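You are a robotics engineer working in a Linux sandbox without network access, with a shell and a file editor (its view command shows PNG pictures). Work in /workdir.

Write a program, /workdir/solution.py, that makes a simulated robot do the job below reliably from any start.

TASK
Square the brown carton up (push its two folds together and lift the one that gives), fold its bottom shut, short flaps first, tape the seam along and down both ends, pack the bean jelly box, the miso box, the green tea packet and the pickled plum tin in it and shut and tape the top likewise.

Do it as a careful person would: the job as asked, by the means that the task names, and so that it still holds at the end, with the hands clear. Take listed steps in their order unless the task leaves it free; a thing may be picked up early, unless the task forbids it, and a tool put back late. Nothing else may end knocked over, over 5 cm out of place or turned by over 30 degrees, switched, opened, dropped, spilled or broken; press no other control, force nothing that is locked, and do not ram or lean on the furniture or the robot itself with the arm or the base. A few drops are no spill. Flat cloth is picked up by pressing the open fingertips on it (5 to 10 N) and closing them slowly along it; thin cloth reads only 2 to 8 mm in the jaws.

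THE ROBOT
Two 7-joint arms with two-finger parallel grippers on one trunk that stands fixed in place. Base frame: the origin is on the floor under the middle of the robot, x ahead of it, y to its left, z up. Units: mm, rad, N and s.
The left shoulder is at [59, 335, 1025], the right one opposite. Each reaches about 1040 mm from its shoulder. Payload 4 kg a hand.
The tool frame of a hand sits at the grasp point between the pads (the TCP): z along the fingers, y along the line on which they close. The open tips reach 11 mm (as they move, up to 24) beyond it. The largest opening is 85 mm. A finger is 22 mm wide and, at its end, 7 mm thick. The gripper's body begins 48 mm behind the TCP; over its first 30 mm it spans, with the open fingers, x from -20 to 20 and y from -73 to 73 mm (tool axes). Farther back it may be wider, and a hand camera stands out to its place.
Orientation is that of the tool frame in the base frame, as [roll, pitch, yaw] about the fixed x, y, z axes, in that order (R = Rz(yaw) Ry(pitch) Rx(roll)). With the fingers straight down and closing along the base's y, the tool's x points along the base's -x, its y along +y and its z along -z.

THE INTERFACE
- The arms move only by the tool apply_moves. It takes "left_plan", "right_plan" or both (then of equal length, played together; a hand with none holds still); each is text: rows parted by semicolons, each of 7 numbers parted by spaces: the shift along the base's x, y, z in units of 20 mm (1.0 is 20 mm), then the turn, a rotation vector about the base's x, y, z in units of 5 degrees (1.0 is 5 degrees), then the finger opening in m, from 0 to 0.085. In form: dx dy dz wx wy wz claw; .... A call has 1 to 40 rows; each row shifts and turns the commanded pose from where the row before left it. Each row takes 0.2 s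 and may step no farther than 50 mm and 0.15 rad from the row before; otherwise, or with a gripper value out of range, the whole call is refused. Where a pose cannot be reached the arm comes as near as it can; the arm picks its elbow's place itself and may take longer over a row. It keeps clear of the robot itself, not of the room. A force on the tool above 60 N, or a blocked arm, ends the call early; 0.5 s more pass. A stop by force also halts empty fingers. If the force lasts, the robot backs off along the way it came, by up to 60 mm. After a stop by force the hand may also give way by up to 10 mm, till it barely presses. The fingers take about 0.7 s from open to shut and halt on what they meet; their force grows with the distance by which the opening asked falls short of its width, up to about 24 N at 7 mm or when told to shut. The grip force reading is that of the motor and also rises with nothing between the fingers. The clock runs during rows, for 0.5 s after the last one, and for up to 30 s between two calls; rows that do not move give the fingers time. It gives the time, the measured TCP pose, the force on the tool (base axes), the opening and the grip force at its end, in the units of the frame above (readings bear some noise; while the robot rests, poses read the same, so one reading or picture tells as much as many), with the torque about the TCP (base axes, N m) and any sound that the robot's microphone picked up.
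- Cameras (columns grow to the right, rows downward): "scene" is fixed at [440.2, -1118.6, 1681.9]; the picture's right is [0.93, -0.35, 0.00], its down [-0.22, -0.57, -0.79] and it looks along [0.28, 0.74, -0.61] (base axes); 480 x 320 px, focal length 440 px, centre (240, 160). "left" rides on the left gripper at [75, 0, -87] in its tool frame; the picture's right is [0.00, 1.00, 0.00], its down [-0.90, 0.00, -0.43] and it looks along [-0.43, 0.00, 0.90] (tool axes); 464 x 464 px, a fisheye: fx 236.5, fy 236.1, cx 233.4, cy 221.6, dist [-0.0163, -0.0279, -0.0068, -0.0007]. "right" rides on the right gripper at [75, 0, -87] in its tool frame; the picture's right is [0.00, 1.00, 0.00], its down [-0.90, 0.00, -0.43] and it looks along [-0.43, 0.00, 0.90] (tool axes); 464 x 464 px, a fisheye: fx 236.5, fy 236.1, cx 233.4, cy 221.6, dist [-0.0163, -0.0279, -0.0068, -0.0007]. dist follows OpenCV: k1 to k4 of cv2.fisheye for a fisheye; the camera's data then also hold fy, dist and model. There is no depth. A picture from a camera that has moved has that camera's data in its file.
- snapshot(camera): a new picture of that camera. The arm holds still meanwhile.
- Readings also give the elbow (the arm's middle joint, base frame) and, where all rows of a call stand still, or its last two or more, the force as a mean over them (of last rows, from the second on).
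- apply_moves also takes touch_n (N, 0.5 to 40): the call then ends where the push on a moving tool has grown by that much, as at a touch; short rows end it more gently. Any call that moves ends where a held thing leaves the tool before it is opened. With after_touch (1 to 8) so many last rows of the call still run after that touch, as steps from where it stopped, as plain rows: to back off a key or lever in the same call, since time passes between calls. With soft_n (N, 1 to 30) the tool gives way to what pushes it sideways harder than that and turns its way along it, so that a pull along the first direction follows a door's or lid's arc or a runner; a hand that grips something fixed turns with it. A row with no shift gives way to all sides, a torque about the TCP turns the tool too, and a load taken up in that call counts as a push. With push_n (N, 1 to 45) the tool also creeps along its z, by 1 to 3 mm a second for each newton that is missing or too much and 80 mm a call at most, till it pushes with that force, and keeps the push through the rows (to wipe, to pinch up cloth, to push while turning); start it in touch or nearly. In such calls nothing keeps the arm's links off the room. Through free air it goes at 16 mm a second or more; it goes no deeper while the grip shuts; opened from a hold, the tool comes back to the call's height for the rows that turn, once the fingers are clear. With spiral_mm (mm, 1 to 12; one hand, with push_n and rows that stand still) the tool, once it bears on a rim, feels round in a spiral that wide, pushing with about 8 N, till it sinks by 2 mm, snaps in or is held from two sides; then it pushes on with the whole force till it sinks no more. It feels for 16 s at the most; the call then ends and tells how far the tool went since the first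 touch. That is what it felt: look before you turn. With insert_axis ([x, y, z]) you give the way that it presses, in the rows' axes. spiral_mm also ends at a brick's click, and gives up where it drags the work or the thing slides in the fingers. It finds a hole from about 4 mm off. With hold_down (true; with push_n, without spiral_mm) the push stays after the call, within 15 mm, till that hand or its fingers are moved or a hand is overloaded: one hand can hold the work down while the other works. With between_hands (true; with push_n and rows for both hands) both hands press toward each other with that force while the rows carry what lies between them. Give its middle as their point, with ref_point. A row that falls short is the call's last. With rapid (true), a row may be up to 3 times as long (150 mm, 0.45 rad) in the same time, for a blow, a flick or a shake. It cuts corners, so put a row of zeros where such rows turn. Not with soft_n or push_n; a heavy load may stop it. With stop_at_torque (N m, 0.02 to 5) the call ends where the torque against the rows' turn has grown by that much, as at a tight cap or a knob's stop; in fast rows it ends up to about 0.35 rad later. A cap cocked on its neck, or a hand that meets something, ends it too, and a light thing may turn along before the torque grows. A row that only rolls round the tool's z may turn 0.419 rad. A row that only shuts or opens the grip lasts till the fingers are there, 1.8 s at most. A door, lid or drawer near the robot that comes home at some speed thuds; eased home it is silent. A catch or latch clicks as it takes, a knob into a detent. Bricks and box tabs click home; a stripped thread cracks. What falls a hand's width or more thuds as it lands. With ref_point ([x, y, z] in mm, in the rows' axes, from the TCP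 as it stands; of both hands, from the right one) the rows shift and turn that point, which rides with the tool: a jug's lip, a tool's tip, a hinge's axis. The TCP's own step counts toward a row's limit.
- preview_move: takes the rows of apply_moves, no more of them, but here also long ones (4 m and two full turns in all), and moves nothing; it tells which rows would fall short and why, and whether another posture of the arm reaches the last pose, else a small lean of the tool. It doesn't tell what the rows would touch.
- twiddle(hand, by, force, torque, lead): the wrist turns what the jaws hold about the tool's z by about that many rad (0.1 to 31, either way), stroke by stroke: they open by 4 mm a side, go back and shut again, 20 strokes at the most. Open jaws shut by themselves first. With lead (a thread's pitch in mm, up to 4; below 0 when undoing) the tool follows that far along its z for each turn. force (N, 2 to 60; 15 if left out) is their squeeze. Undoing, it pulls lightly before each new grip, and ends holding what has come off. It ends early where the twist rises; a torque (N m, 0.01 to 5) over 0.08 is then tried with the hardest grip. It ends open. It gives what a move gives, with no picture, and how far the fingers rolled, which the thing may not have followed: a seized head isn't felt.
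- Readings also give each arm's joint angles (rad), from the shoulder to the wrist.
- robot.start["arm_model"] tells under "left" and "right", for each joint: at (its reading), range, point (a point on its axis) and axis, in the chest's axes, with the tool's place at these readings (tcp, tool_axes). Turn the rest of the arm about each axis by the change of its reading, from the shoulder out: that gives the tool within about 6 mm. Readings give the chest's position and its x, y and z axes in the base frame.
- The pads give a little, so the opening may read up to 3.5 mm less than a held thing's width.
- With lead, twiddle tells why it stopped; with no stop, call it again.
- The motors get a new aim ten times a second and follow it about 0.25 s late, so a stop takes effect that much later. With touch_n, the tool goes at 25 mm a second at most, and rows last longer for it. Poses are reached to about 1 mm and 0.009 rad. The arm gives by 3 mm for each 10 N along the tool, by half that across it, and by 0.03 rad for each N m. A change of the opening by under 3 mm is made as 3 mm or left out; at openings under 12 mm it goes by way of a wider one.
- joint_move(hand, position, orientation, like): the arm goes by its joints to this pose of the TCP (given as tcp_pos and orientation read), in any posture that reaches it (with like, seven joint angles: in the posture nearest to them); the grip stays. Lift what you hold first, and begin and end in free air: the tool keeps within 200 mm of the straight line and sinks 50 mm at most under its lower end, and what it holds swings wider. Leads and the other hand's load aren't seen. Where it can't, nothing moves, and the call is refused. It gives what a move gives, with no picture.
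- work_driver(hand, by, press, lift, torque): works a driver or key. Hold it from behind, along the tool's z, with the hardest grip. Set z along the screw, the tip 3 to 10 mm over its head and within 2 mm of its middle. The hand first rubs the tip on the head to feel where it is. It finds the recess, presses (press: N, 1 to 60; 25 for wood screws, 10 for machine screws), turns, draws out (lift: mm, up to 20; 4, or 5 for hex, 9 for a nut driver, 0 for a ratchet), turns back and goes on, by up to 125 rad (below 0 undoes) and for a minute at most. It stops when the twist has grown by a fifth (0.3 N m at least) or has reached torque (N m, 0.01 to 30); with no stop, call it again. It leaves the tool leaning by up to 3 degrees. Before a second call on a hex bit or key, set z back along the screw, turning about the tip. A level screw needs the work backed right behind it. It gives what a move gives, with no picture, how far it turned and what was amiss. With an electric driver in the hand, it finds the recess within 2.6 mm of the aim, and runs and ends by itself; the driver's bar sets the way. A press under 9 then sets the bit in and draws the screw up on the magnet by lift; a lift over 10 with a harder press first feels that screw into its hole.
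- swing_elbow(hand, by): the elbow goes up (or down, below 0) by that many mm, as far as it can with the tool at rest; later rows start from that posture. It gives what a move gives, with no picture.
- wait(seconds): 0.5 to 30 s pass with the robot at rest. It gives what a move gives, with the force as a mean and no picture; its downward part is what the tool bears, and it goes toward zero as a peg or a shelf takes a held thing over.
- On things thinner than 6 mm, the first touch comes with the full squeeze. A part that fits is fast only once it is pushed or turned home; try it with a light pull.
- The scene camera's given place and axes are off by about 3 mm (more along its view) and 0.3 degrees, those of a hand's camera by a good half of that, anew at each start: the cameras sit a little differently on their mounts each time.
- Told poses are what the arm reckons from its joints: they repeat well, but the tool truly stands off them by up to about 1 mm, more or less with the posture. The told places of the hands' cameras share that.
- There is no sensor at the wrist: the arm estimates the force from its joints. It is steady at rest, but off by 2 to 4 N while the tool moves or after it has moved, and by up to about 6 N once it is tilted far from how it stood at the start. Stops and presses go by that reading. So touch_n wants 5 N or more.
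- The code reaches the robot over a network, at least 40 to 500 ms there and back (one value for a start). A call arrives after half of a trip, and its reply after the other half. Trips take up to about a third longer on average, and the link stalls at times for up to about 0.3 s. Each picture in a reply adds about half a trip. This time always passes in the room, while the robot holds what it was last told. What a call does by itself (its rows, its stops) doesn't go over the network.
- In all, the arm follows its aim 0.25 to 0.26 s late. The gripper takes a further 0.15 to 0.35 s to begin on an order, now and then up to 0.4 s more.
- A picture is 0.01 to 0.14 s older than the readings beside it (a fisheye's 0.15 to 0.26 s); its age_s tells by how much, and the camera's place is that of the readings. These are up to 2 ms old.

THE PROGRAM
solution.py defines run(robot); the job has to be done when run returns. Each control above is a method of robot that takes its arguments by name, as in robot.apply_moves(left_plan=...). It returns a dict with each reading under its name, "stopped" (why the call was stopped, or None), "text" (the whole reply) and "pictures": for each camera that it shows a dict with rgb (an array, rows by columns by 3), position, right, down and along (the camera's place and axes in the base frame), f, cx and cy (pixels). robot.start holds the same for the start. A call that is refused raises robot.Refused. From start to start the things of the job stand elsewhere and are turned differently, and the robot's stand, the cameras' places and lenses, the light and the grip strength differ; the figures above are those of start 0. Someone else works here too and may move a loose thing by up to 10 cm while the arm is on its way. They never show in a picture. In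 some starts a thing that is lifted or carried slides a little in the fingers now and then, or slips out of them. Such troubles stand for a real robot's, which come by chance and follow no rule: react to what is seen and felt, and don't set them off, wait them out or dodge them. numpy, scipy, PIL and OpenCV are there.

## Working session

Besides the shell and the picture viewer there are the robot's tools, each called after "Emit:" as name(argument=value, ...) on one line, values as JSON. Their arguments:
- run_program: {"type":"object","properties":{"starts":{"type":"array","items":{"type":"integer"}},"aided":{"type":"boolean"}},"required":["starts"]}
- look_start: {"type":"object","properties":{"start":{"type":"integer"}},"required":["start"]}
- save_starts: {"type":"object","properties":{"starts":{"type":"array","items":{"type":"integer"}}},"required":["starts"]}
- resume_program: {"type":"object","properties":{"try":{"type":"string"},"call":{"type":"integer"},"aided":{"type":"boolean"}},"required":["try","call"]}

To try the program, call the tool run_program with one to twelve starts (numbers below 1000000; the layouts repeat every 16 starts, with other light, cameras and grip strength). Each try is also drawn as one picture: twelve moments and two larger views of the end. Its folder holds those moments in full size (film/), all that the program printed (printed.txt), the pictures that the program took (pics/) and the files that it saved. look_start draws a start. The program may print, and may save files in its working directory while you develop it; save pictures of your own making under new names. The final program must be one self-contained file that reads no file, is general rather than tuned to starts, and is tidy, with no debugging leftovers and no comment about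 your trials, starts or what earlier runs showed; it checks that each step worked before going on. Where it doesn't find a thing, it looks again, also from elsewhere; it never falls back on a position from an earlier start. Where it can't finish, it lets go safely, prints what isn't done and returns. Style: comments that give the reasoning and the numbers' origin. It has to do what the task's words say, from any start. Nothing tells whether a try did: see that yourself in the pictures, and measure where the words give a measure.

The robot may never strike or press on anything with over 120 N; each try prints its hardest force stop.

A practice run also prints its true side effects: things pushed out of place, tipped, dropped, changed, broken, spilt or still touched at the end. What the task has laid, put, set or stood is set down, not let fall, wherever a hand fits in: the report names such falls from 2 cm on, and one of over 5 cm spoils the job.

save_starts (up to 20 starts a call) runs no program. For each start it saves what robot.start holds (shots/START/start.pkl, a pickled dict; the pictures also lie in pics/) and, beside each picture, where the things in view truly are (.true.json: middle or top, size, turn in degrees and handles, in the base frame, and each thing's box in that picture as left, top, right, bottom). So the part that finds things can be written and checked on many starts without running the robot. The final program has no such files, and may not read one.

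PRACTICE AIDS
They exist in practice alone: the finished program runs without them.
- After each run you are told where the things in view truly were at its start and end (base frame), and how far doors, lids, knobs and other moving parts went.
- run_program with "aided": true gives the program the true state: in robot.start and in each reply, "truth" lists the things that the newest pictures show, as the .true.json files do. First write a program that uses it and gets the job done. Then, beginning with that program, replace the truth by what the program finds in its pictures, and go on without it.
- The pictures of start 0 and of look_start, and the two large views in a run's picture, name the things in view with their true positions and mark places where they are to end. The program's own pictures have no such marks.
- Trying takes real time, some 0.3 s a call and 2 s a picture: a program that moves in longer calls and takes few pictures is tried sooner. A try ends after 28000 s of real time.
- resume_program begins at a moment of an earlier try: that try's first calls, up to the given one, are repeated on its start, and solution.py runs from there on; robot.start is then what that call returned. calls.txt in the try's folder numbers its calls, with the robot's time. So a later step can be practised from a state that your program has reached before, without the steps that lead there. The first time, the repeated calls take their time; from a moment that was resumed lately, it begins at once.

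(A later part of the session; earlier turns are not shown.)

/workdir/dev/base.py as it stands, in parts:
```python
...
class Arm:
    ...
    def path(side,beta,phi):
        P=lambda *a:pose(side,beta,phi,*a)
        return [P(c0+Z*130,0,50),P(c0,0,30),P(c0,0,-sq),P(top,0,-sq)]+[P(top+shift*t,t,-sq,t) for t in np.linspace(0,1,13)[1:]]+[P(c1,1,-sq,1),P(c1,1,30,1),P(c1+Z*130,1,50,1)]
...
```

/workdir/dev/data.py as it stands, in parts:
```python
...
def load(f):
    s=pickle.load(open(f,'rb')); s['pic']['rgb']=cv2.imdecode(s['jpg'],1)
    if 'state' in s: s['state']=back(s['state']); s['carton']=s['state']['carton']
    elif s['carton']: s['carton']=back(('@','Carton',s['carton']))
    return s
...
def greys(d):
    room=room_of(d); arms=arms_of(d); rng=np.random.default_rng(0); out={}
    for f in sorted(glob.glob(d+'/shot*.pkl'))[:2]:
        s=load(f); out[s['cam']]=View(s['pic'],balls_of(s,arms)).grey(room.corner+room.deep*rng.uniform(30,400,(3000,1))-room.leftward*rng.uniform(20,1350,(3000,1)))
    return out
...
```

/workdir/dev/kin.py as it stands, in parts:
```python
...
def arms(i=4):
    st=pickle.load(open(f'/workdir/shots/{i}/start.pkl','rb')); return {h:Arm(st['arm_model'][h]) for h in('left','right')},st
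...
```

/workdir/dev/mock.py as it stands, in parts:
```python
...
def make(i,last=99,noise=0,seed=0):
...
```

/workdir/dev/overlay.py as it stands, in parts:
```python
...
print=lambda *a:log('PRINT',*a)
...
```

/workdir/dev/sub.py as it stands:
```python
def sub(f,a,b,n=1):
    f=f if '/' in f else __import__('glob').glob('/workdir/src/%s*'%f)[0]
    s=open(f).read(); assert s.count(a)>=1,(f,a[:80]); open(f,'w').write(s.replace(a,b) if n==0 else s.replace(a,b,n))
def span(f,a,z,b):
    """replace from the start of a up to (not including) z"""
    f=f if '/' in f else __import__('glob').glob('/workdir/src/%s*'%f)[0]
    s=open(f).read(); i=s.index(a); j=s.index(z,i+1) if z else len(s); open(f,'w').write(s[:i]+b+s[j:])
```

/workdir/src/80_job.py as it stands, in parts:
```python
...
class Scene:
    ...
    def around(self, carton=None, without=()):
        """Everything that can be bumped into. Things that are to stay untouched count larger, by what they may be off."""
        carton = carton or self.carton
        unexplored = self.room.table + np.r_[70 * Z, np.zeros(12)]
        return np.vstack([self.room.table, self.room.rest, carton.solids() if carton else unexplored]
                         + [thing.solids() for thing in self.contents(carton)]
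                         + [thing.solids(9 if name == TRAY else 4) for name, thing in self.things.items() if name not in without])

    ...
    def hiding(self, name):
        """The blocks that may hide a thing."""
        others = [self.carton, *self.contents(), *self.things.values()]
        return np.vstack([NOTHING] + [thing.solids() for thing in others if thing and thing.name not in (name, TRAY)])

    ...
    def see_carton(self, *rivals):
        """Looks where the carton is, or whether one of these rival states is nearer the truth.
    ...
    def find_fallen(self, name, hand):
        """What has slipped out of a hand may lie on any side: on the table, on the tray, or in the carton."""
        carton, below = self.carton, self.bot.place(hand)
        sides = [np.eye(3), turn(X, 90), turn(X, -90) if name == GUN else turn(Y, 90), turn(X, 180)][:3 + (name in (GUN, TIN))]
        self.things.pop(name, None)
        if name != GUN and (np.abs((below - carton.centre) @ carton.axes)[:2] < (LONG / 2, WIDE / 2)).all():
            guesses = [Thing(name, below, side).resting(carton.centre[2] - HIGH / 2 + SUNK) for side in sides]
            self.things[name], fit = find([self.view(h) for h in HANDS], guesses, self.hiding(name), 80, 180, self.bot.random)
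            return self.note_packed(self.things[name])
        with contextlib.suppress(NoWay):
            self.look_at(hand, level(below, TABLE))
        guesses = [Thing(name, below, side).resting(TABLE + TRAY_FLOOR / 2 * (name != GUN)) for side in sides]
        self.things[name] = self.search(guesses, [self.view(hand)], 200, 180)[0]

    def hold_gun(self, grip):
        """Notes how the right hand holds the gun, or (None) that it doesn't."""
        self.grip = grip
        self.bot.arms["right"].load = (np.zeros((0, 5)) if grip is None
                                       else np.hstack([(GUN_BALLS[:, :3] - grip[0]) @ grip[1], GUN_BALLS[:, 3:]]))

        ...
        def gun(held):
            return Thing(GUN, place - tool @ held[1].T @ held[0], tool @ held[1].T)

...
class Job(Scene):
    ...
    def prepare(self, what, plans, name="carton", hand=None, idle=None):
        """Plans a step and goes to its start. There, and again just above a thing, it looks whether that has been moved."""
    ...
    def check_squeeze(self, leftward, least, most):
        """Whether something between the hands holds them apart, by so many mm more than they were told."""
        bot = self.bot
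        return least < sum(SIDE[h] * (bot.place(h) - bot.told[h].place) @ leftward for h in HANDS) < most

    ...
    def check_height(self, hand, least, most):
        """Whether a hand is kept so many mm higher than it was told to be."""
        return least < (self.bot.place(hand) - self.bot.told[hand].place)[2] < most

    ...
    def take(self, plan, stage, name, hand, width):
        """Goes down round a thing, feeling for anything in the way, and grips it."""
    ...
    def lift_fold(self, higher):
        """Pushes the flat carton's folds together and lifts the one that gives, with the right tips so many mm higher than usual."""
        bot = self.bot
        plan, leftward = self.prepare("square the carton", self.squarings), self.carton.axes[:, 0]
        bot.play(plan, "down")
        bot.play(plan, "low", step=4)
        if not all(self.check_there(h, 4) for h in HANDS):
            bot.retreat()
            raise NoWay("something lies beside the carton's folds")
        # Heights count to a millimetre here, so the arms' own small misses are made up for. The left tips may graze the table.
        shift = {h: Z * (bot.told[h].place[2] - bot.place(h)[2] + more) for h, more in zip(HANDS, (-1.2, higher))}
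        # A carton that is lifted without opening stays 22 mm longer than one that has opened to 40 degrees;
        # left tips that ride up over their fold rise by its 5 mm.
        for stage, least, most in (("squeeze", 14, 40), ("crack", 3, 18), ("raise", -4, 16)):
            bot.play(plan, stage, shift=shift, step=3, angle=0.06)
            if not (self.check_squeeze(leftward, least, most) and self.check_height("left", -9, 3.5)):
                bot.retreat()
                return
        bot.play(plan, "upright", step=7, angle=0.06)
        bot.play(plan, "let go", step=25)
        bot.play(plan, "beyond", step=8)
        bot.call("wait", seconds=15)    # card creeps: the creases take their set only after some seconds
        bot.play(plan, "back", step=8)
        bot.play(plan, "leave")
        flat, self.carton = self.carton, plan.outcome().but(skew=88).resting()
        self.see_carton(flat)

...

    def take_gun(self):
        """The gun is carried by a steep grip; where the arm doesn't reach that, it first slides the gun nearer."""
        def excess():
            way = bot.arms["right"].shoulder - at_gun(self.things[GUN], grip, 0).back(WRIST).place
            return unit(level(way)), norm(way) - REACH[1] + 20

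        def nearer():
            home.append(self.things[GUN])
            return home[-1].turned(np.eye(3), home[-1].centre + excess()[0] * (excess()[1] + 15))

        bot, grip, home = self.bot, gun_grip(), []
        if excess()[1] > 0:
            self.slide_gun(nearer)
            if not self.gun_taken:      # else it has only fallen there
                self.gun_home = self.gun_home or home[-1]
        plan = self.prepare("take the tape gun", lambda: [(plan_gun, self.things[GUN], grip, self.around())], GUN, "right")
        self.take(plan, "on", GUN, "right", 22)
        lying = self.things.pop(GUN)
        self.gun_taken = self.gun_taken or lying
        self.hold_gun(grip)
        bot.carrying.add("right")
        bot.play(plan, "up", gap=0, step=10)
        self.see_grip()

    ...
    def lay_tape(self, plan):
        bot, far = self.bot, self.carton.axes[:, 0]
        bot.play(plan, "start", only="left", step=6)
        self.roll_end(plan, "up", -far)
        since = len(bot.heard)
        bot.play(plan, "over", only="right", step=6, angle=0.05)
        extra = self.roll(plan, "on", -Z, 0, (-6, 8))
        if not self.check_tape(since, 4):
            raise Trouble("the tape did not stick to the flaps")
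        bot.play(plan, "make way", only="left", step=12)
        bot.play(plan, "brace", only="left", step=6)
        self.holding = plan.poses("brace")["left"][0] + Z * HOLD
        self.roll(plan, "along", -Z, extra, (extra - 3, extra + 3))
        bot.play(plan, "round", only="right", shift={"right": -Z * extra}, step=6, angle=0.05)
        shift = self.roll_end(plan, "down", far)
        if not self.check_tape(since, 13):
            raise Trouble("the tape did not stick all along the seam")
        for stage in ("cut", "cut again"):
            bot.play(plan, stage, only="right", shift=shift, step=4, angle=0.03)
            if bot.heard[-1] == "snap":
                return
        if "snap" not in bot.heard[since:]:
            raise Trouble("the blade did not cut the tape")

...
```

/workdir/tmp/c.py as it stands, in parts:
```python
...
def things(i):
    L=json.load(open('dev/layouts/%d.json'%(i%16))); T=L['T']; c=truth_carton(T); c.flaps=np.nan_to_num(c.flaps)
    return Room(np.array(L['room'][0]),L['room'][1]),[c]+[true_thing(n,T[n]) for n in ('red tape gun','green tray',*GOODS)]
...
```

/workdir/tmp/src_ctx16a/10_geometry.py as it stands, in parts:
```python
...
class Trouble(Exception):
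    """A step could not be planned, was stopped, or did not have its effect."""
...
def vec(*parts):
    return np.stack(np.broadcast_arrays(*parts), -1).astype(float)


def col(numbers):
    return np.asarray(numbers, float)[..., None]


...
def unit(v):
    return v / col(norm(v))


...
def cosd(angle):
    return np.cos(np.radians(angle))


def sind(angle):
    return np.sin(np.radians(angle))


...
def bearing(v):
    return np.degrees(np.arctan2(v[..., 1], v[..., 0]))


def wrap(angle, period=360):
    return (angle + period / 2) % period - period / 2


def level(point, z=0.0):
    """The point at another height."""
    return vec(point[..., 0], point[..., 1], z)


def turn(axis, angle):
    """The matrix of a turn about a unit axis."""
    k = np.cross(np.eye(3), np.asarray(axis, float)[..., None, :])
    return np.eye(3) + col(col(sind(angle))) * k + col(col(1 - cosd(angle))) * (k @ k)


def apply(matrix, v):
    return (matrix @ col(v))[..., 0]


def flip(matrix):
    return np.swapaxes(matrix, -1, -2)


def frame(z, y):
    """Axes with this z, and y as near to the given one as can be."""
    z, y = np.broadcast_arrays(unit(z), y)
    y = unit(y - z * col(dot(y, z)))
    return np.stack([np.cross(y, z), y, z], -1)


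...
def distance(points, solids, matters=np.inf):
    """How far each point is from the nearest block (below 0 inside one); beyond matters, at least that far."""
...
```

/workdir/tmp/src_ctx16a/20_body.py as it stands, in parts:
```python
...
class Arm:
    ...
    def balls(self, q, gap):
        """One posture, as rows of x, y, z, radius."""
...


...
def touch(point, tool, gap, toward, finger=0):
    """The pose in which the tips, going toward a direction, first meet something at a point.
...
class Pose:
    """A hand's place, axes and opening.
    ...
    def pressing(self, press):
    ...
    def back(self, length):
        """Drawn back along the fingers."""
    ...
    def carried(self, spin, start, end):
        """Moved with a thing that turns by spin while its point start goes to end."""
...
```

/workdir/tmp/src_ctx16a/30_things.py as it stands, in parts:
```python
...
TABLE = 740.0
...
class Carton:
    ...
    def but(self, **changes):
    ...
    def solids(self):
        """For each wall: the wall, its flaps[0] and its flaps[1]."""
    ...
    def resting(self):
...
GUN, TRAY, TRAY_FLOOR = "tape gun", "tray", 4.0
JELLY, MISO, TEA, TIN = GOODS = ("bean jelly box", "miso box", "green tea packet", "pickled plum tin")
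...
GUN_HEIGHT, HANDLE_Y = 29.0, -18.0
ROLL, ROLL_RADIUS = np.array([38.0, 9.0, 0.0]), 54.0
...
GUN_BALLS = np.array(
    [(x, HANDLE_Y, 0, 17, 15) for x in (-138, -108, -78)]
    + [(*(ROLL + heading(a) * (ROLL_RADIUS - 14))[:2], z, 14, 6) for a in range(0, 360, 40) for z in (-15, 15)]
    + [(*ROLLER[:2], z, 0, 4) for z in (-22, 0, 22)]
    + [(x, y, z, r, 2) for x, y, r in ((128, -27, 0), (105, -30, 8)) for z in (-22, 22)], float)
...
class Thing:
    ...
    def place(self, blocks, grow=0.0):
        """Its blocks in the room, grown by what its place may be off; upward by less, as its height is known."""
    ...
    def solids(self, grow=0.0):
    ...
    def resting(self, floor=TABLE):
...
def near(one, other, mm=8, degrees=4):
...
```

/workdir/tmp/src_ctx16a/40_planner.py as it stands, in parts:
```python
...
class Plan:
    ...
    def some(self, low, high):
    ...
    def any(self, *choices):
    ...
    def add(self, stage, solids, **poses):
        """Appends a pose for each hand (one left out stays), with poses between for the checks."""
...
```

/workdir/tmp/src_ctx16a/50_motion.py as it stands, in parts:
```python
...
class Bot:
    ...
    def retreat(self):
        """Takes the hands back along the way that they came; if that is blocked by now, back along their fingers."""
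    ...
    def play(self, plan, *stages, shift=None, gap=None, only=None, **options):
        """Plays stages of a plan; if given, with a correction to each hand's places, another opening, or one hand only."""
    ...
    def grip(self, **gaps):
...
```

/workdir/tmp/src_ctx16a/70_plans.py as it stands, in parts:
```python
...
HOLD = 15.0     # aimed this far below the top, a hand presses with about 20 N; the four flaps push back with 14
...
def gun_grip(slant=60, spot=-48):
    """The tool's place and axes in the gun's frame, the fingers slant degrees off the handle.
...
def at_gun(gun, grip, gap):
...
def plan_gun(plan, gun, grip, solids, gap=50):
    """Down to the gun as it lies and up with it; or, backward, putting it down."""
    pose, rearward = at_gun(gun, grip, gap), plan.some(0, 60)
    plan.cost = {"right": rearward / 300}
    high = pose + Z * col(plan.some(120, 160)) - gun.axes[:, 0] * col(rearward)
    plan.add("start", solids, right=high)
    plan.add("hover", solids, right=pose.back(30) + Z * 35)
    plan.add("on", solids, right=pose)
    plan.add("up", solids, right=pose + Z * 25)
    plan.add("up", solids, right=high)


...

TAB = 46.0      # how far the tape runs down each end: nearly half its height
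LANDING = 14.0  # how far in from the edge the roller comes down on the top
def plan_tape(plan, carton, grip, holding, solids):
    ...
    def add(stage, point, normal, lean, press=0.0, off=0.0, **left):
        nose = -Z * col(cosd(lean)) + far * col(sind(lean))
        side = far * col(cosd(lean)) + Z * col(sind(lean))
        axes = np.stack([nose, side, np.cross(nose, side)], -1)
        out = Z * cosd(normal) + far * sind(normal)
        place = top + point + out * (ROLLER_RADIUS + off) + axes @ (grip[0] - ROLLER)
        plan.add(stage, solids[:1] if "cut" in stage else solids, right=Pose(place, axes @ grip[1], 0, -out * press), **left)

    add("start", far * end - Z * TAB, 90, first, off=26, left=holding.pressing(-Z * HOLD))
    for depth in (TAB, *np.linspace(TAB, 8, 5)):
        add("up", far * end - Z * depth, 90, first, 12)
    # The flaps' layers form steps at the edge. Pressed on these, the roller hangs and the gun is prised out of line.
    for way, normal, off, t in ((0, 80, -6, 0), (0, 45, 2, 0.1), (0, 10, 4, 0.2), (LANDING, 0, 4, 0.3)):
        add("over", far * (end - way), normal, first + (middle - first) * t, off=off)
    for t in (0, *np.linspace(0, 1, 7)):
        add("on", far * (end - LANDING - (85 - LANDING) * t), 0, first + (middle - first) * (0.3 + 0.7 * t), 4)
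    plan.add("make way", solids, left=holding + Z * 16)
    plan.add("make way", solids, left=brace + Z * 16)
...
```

```bash
cd /workdir; sed -n 135,192p src/20_body.py; sed -n 1,21p src/70_plans.py; grep -n "^def " src/10_geometry.py; grep -n "def distance(" -A22 src/10_geometry.py; cat dev/build.py
```

```text
    def balls(self, q, gap):
        """One posture, as rows of x, y, z, radius."""
        centres, sizes = self.body(q[None], gap)
        return np.hstack([centres[0], sizes[:, :1]])


def aim(azimuth, lean, roll=0):
    """Tool axes for a hand that leans from upright toward an azimuth.

    With no roll the fingers close along a level line and the camera is on the upper side.
    """
    upright = np.column_stack([-X, Y, -Z])
    return turn(Z, azimuth) @ turn(Y, lean) @ upright @ turn(Z, roll)


def touch(point, tool, gap, toward, finger=0):
    """The pose in which the tips, going toward a direction, first meet something at a point.

    finger is +1 or -1 for the one finger on that side of the tool's y, or 0 for both.
    Within 5 degrees of flat, the middle of an edge counts instead of its corner.
    """
    lead = np.clip(12 * apply(flip(tool), toward), -1, 1)
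    middle = finger * (gap + TIP_THICK) / 2
    half = np.where(finger == 0, gap / 2 + TIP_THICK, TIP_THICK / 2)
    corner = vec(lead[..., 0] * TIP_WIDTH / 2, middle + lead[..., 1] * half, tip_reach(gap))
    return Pose(point - apply(tool, corner), tool, gap)


class Pose:
    """A hand's place, axes and opening.

    press is added to the place only when the move is made: the arm is springy (about
    0.75 mm for each N), so aiming past a surface sets the force on it.
    """

    def __init__(self, place, tool, gap, press=np.zeros(3)):
        self.place, self.tool, self.gap, self.press = place, tool, gap, press

    def __add__(self, shift):
        return Pose(self.place + shift, self.tool, self.gap, self.press)

    def __sub__(self, shift):
        return self + -shift

    def pressing(self, press):
        return Pose(self.place, self.tool, self.gap, press)

    def opened(self, gap):
        return Pose(self.place, self.tool, gap, self.press)

    def back(self, length):
        """Drawn back along the fingers."""
        return self - self.tool[..., 2] * length

    def carried(self, spin, start, end):
        """Moved with a thing that turns by spin while its point start goes to end."""
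        return Pose(end + apply(spin, self.place - start), spin @ self.tool, self.gap, apply(spin, self.press))


# ---------------------------------------------------------------------------------------
# The ways of doing each step. around(carton) gives all the blocks with the carton like that.
# ---------------------------------------------------------------------------------------

CAMERA, SIGHT = np.array([75.0, 0.0, -87.0]), vec(-sind(10), 0, cosd(10))    # in the tool frame


def plan_look(plan, bot, hand, target, solids, gap, away=(380, 480), azimuth=None, lean=(20, 55)):
    """A pose from which the hand's camera sees a point, by default from the hand's own side.

    The fingers hide the picture's lower part, so the target is put 15 degrees above its middle.
    """
    if azimuth is None:
        home = bearing(bot.arms[hand].shoulder - target)
        azimuth = sorted((home, home - SIDE[hand] * 70))
    tool, away = aim(plan.some(*azimuth), plan.some(*lean), plan.some(-180, 180)), plan.some(*away)
    plan.add("look", solids, **{hand: Pose(target - tool @ SIGHT * col(away) - tool @ CAMERA, tool, gap)})


44:def vec(*parts):
48:def col(numbers):
52:def norm(v):
56:def unit(v):
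60:def dot(a, b):
64:def cosd(angle):
68:def sind(angle):
72:def heading(angle):
76:def bearing(v):
80:def wrap(angle, period=360):
84:def level(point, z=0.0):
89:def turn(axis, angle):
95:def apply(matrix, v):
99:def flip(matrix):
103:def frame(z, y):
110:def rotvec(matrix):
114:def between(start, end, step, angle):
121:def solid(centre, axes, half):
126:def corners(solids):
131:def distance(points, solids, matters=np.inf):
145:def distance_to_balls(points, balls):
131:def distance(points, solids, matters=np.inf):
132-    """How far each point is from the nearest block (below 0 inside one); beyond matters, at least that far."""
133-    flat = points.reshape(-1, 3).astype(np.float32).T
134-    axes = flip(solids[:, 3:12].reshape(-1, 3, 3)).astype(np.float32)
135-    middle, half = apply(axes, solids[:, :3]).astype(np.float32), solids[:, 12:].astype(np.float32)
136-    low, high = flat.min(1), flat.max(1)
137-    least = (np.abs(axes @ (high + low) / 2 - middle) - np.abs(axes) @ (high - low) / 2 - half).max(1)
138-    close = least <= max(matters, least.min())
139-    over = [np.abs(axes[close, i] @ flat - middle[close, i, None]) - half[close, i, None] for i in range(3)]
140-    outside = np.sqrt(sum(np.maximum(o, 0) ** 2 for o in over))
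141-    inside = np.minimum(np.maximum(np.maximum(over[0], over[1]), over[2]), 0)
142-    return (outside + inside).min(0).reshape(points.shape[:-1])
143-
144-
145-def distance_to_balls(points, balls):
146-    """How far each point is from the nearest ball (rows of x, y, z, radius)."""
147-    return (cdist(balls[:, :3], points.reshape(-1, 3)) - balls[:, 3:4]).min(0).reshape(points.shape[:-1])
import sys,glob,base64,argparse,pickle,py_compile
def source(): return ''.join(open(f).read() for f in sorted(glob.glob('/workdir/src/*.py')))
def dev(last=99,truth=True,resume='',film=(),verbose=True,mock=False,extra=''):
    return source()+'\nLAST=%d; TRUTH=%r; RESUME=%r; FILM=%r; VERBOSE=%r; MOCK=%r; LOG=[]\n'%(last,truth,resume,tuple(film),verbose,mock)+open('/workdir/dev/overlay.py').read()+extra
if __name__=='__main__':
    a=argparse.ArgumentParser(); a.add_argument('--final',action='store_true'); a.add_argument('--last',type=int,default=99); a.add_argument('--see',action='store_true'); a.add_argument('--resume',nargs=2); a.add_argument('--film',default=''); a.add_argument('--extra'); a=a.parse_args()
    r=''
    if a.resume:
        rr=a.resume[0].split('_'); d=glob.glob('/workdir/runs/%03d_*%s'%(int(rr[0]),'start'+rr[1] if rr[1:] else ''))[0]; raw=open(d+'/state%02d.pkl'%int(a.resume[1]),'rb').read(); r=base64.b64encode(raw).decode(); print(d.split('/')[-1],'call',pickle.loads(raw)[1]['_n'])
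    open('/workdir/solution.py','w').write(source() if a.final else dev(a.last,not a.see,r,a.film.split(','),extra=open(a.extra).read() if a.extra else ''))
    py_compile.compile('/workdir/solution.py',doraise=True)
```

```bash
cd /workdir; python3 - <<'E'
import sys; sys.path.insert(0,'/workdir/dev')
from sub import *
sub('80','("raise", -4, 16))','("raise", -4, 30))')
sub('80','''            if not (self.check_squeeze(leftward, least, most) and self.check_height("left", -9, 3.5)):
                bot.retreat()
                return
''','''            if not (self.check_squeeze(leftward, least, most) and self.check_height("left", -9, 3.5)):
                bot.retreat()
                self.see_carton(self.carton.but(skew=6).resting())      # once it has been raised, it no longer lies quite flat
                return
''')
sub('70','''    pose, rearward = at_gun(gun, grip, gap), plan.some(0, 60)
''','''    pose, rearward = at_gun(gun, grip, gap), plan.some(0, 60)
    # If the gun has slid in the fingers, their tips may reach the table first.
    pose = pose + Z * max(0, touch(level(pose.place, TABLE + 3.5), pose.tool, 22, -Z).place[2] - pose.place[2])
''')
sub('70','''    add("start", far * end - Z * TAB, 90, first, off=26, left=holding.pressing(-Z * HOLD))
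''','''    add("start", far * end, 90, first, off=26, left=holding.pressing(-Z * HOLD))
    add("lower", far * end - Z * TAB, 90, first, off=26)
''')
sub('80','''        bot.play(plan, "start", only="left", step=6)
''','''        bot.play(plan, "lower", step=6)
''')
sub('70','''TAB = 46.0 ''','''def plan_gun_fetch(plan, gun, home, solids):
    """A gun that has fallen is drawn over the table toward its home, as far as one grip allows.

    On its edge it is taken by its roll, and tipped till it sinks onto its side as the fingers
    leave it. With the wrong side up it is taken by its handle, and stood on its edge for a start.
    """
    lengthwise, roll, facing = unit(level(gun.axes[:, 0])), gun.centre + gun.axes @ ROLL, gun.axes[2, 2]
    slant, turned, drawn = plan.some(35, 125), np.minimum(plan.some(0, 1.4), 1), np.minimum(plan.some(0, 1.4), 1)
    tool = frame(lengthwise * col(cosd(slant)) - Z * col(sind(slant)), np.cross(Z, lengthwise) * col(plan.any(-1, 1)))
    pose = Pose(gun.centre + apply(gun.axes, vec(plan.some(-135, -55), HANDLE_Y, 0)), tool, 50)
    rim, tip = gun.axes[:, 1] * ROLL_RADIUS, 86 * (facing < 0)
    if abs(facing) < 0.5:
        pose, rim, tip = Pose(roll + Z * 25, tool, 85), -gun.axes[:, 2] * GUN_HEIGHT, 60
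    yaw, way = wrap(bearing(home.axes[:, 0]) - bearing(lengthwise)) * turned, level(home.centre - gun.centre) * col(drawn)
    plan.cost = {"right": (1 - turned) * np.abs(wrap(bearing(home.axes[:, 0]) - bearing(lengthwise))) / 200 + (1 - drawn) / 2}

    before = np.vstack([solids, gun.solids()])
    plan.add("start", before, right=pose.back(50) + Z * 75)
    plan.add("hover", before, right=pose.back(30) + Z * 35)
    plan.add("on", before, right=pose)
    pivot = level(roll + rim, TABLE)
    for t, angle in [(t, 0) for t in np.linspace(0, 1, 7)[1:]] + [(1, tip * t) for t in np.linspace(0, 1, 5)[1:]]:
        tipped, spin = turn(unit(np.cross(Z, rim)), angle), turn(Z, yaw * t)
        move = lambda p: p.carried(tipped, pivot, pivot).carried(spin, gun.centre, gun.centre + way * t)
        plan.add("slide", solids, right=move(pose))
        body = move(Pose(gun.centre, gun.axes, 0))
        free = distance(body.place[:, None] + GUN_BALLS[:, :3] @ flip(body.tool), solids[1:]) - GUN_BALLS[:, 3]
        plan.cost["right"] += np.maximum(20 - free.min(1), 0) / 50
    plan.add("leave", solids, right=move(pose).back(70))
    plan.add("leave", solids, right=move(pose).back(70) + Z * 110)


TAB = 46.0 ''')
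sub('80','''        sides = [np.eye(3), turn(X, 90), turn(X, -90) if name == GUN else turn(Y, 90), turn(X, 180)][:3 + (name in (GUN, TIN))]
''','''        sides = [np.eye(3), turn(X, 90), turn(Y, 90), turn(X, 180)][:3 + (name == TIN)]
        if name == GUN:     # on its edge, it rests on its handle's end and on its roll or its roller
            sides[1:] = turn(Y, -21) @ turn(X, -90), turn(Y, 6.5) @ turn(X, 90), turn(X, 180)
''')
sub('80','''    def take_gun(self):
''','''    def fetch_gun(self):
        """Brings a gun that has fallen back to about where, and how, it lay."""
        bot = self.bot
        for _ in range(5):
            if near(self.things[GUN], self.gun_taken, 80, 30):
                return
            plan = self.prepare("fetch the tape gun", lambda: [
                (plan_gun_fetch, self.things[GUN], self.gun_taken, self.around(without=[GUN]))], GUN, "right")
            gap = bot.told["right"].gap
            self.take(plan, "on", GUN, "right", 22 if gap < 60 else 55)
            bot.play(plan, "slide", gap=0, step=10, angle=0.06)
            bot.grip(right=gap)
            bot.play(plan, "leave", step=12)
            self.find_fallen(GUN, "right")
        raise Trouble("the tape gun would not lie as it should")

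    def take_gun(self):
''')
sub('80','''        bot, grip, home = self.bot, gun_grip(), []
        if excess()[1] > 0:
''','''        bot, grip, home = self.bot, gun_grip(), []
        if self.gun_taken:
            self.fetch_gun()
        if excess()[1] > 0:
''')
E
cat > tmp/fallen.py <<'E'
import sys,pickle; sys.path.insert(0,'/workdir/dev')
from mock import *
import cv2
G,r=make(4,1); j=G['Job'](r); k,s,st=pickle.load(open('runs/078_start612/state51.pkl','rb')); G['restore'](j,s); turn,X,Y=G['turn'],G['X'],G['Y']
for n in(390,392,394):
    sh=pickle.load(open(f'runs/078_start612/shot{n}.pkl','rb')); pic=dict(sh['pic'],rgb=cv2.imdecode(sh['jpg'],1))
    v=G['View'](pic,np.vstack([j.bot.arms[h].balls(sh['q'][h],sh['gap'][h]) for h in G['HANDS']]),j.greys['right'])
    sides=[np.eye(3),turn(Y,-21)@turn(X,-90),turn(Y,6.5)@turn(X,90),turn(X,180)]
    gs=[G['Thing']('tape gun',np.array([787,-122,992.]),sd).resting() for sd in sides]; t=time.time()
    th,f=G['_find']([v],gs,j.hiding('tape gun'),200,180,j.bot.random); print(n,np.round(th.centre),np.round(th.axes,2).tolist(),round(G['bearing'](th.axes[:,0])),'%.2f %.0f %.1f'%(f.support,f.worth,f.grasp),'%.0fs'%(time.time()-t))
j.things['tape gun']=th; j.hold_gun(None); j.bot.last.update({h+'_joint angles':sh['q'][h] for h in G['HANDS']}); t=time.time()
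p=G['best_plan'](j.bot,'fetch',[(G['plan_gun_fetch'],th,j.gun_taken,j.around(without=['tape gun']))]); print(G['LOG'][-2:],[round(float(d[p.best['right']]),2) for d in p.draws],p.cost['right'][p.best['right']],time.time()-t)
E
python3 tmp/fallen.py
```

```text
390 [795.  21. 825.] [[-0.03, -0.0, -1.0], [-0.99, -0.11, 0.04], [-0.11, 0.99, 0.0]] -92 0.41 6 0.2 1s
392 [784.  48. 793.] [[0.91, 0.35, 0.2], [-0.19, -0.07, 0.98], [0.36, -0.93, 0.0]] -11 0.32 8 3.2 1s
394 [784.  14. 825.] [[0.22, 0.03, 0.97], [0.97, 0.11, -0.22], [-0.11, 0.99, 0.0]] 77 0.32 14 1.0 1s
[" plan fetch =0.52 0.06>0.55>0.36>0.39>0.39>0.52 2s ['r az-163 ln49']", '      why: 0.52 r leave27 [  58  -34 -152] s13 ; 0.64 r still leave29 link7 ; 0.65 r ease slide25[ 0.9  1.2  0.9  1.6  1.1  0.2 -1.5]'] [0.07, 0.74, 0.68, 0.0, 0.38] 0.1614402016863844 2.2570106983184814
```

```bash
cd /workdir && wc -l src/*.py && cat tmp/fallen.py
```

```text
   147 src/10_geometry.py
   192 src/20_body.py
   187 src/30_things.py
   246 src/40_planner.py
   157 src/50_motion.py
   259 src/60_vision.py
   502 src/70_plans.py
   792 src/80_job.py
    11 src/90_run.py
  2493 total
import sys,pickle; sys.path.insert(0,'/workdir/dev')
from mock import *
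import cv2
G,r=make(4,1); j=G['Job'](r); k,s,st=pickle.load(open('runs/078_start612/state51.pkl','rb')); G['restore'](j,s); turn,X,Y=G['turn'],G['X'],G['Y']
for n in(390,392,394):
    sh=pickle.load(open(f'runs/078_start612/shot{n}.pkl','rb')); pic=dict(sh['pic'],rgb=cv2.imdecode(sh['jpg'],1))
    v=G['View'](pic,np.vstack([j.bot.arms[h].balls(sh['q'][h],sh['gap'][h]) for h in G['HANDS']]),j.greys['right'])
    sides=[np.eye(3),turn(Y,-21)@turn(X,-90),turn(Y,6.5)@turn(X,90),turn(X,180)]
    gs=[G['Thing']('tape gun',np.array([787,-122,992.]),sd).resting() for sd in sides]; t=time.time()
    th,f=G['_find']([v],gs,j.hiding('tape gun'),200,180,j.bot.random); print(n,np.round(th.centre),np.round(th.axes,2).tolist(),round(G['bearing'](th.axes[:,0])),'%.2f %.0f %.1f'%(f.support,f.worth,f.grasp),'%.0fs'%(time.time()-t))
j.things['tape gun']=th; j.hold_gun(None); j.bot.last.update({h+'_joint angles':sh['q'][h] for h in G['HANDS']}); t=time.time()
p=G['best_plan'](j.bot,'fetch',[(G['plan_gun_fetch'],th,j.gun_taken,j.around(without=['tape gun']))]); print(G['LOG'][-2:],[round(float(d[p.best['right']]),2) for d in p.draws],p.cost['right'][p.best['right']],time.time()-t)
```

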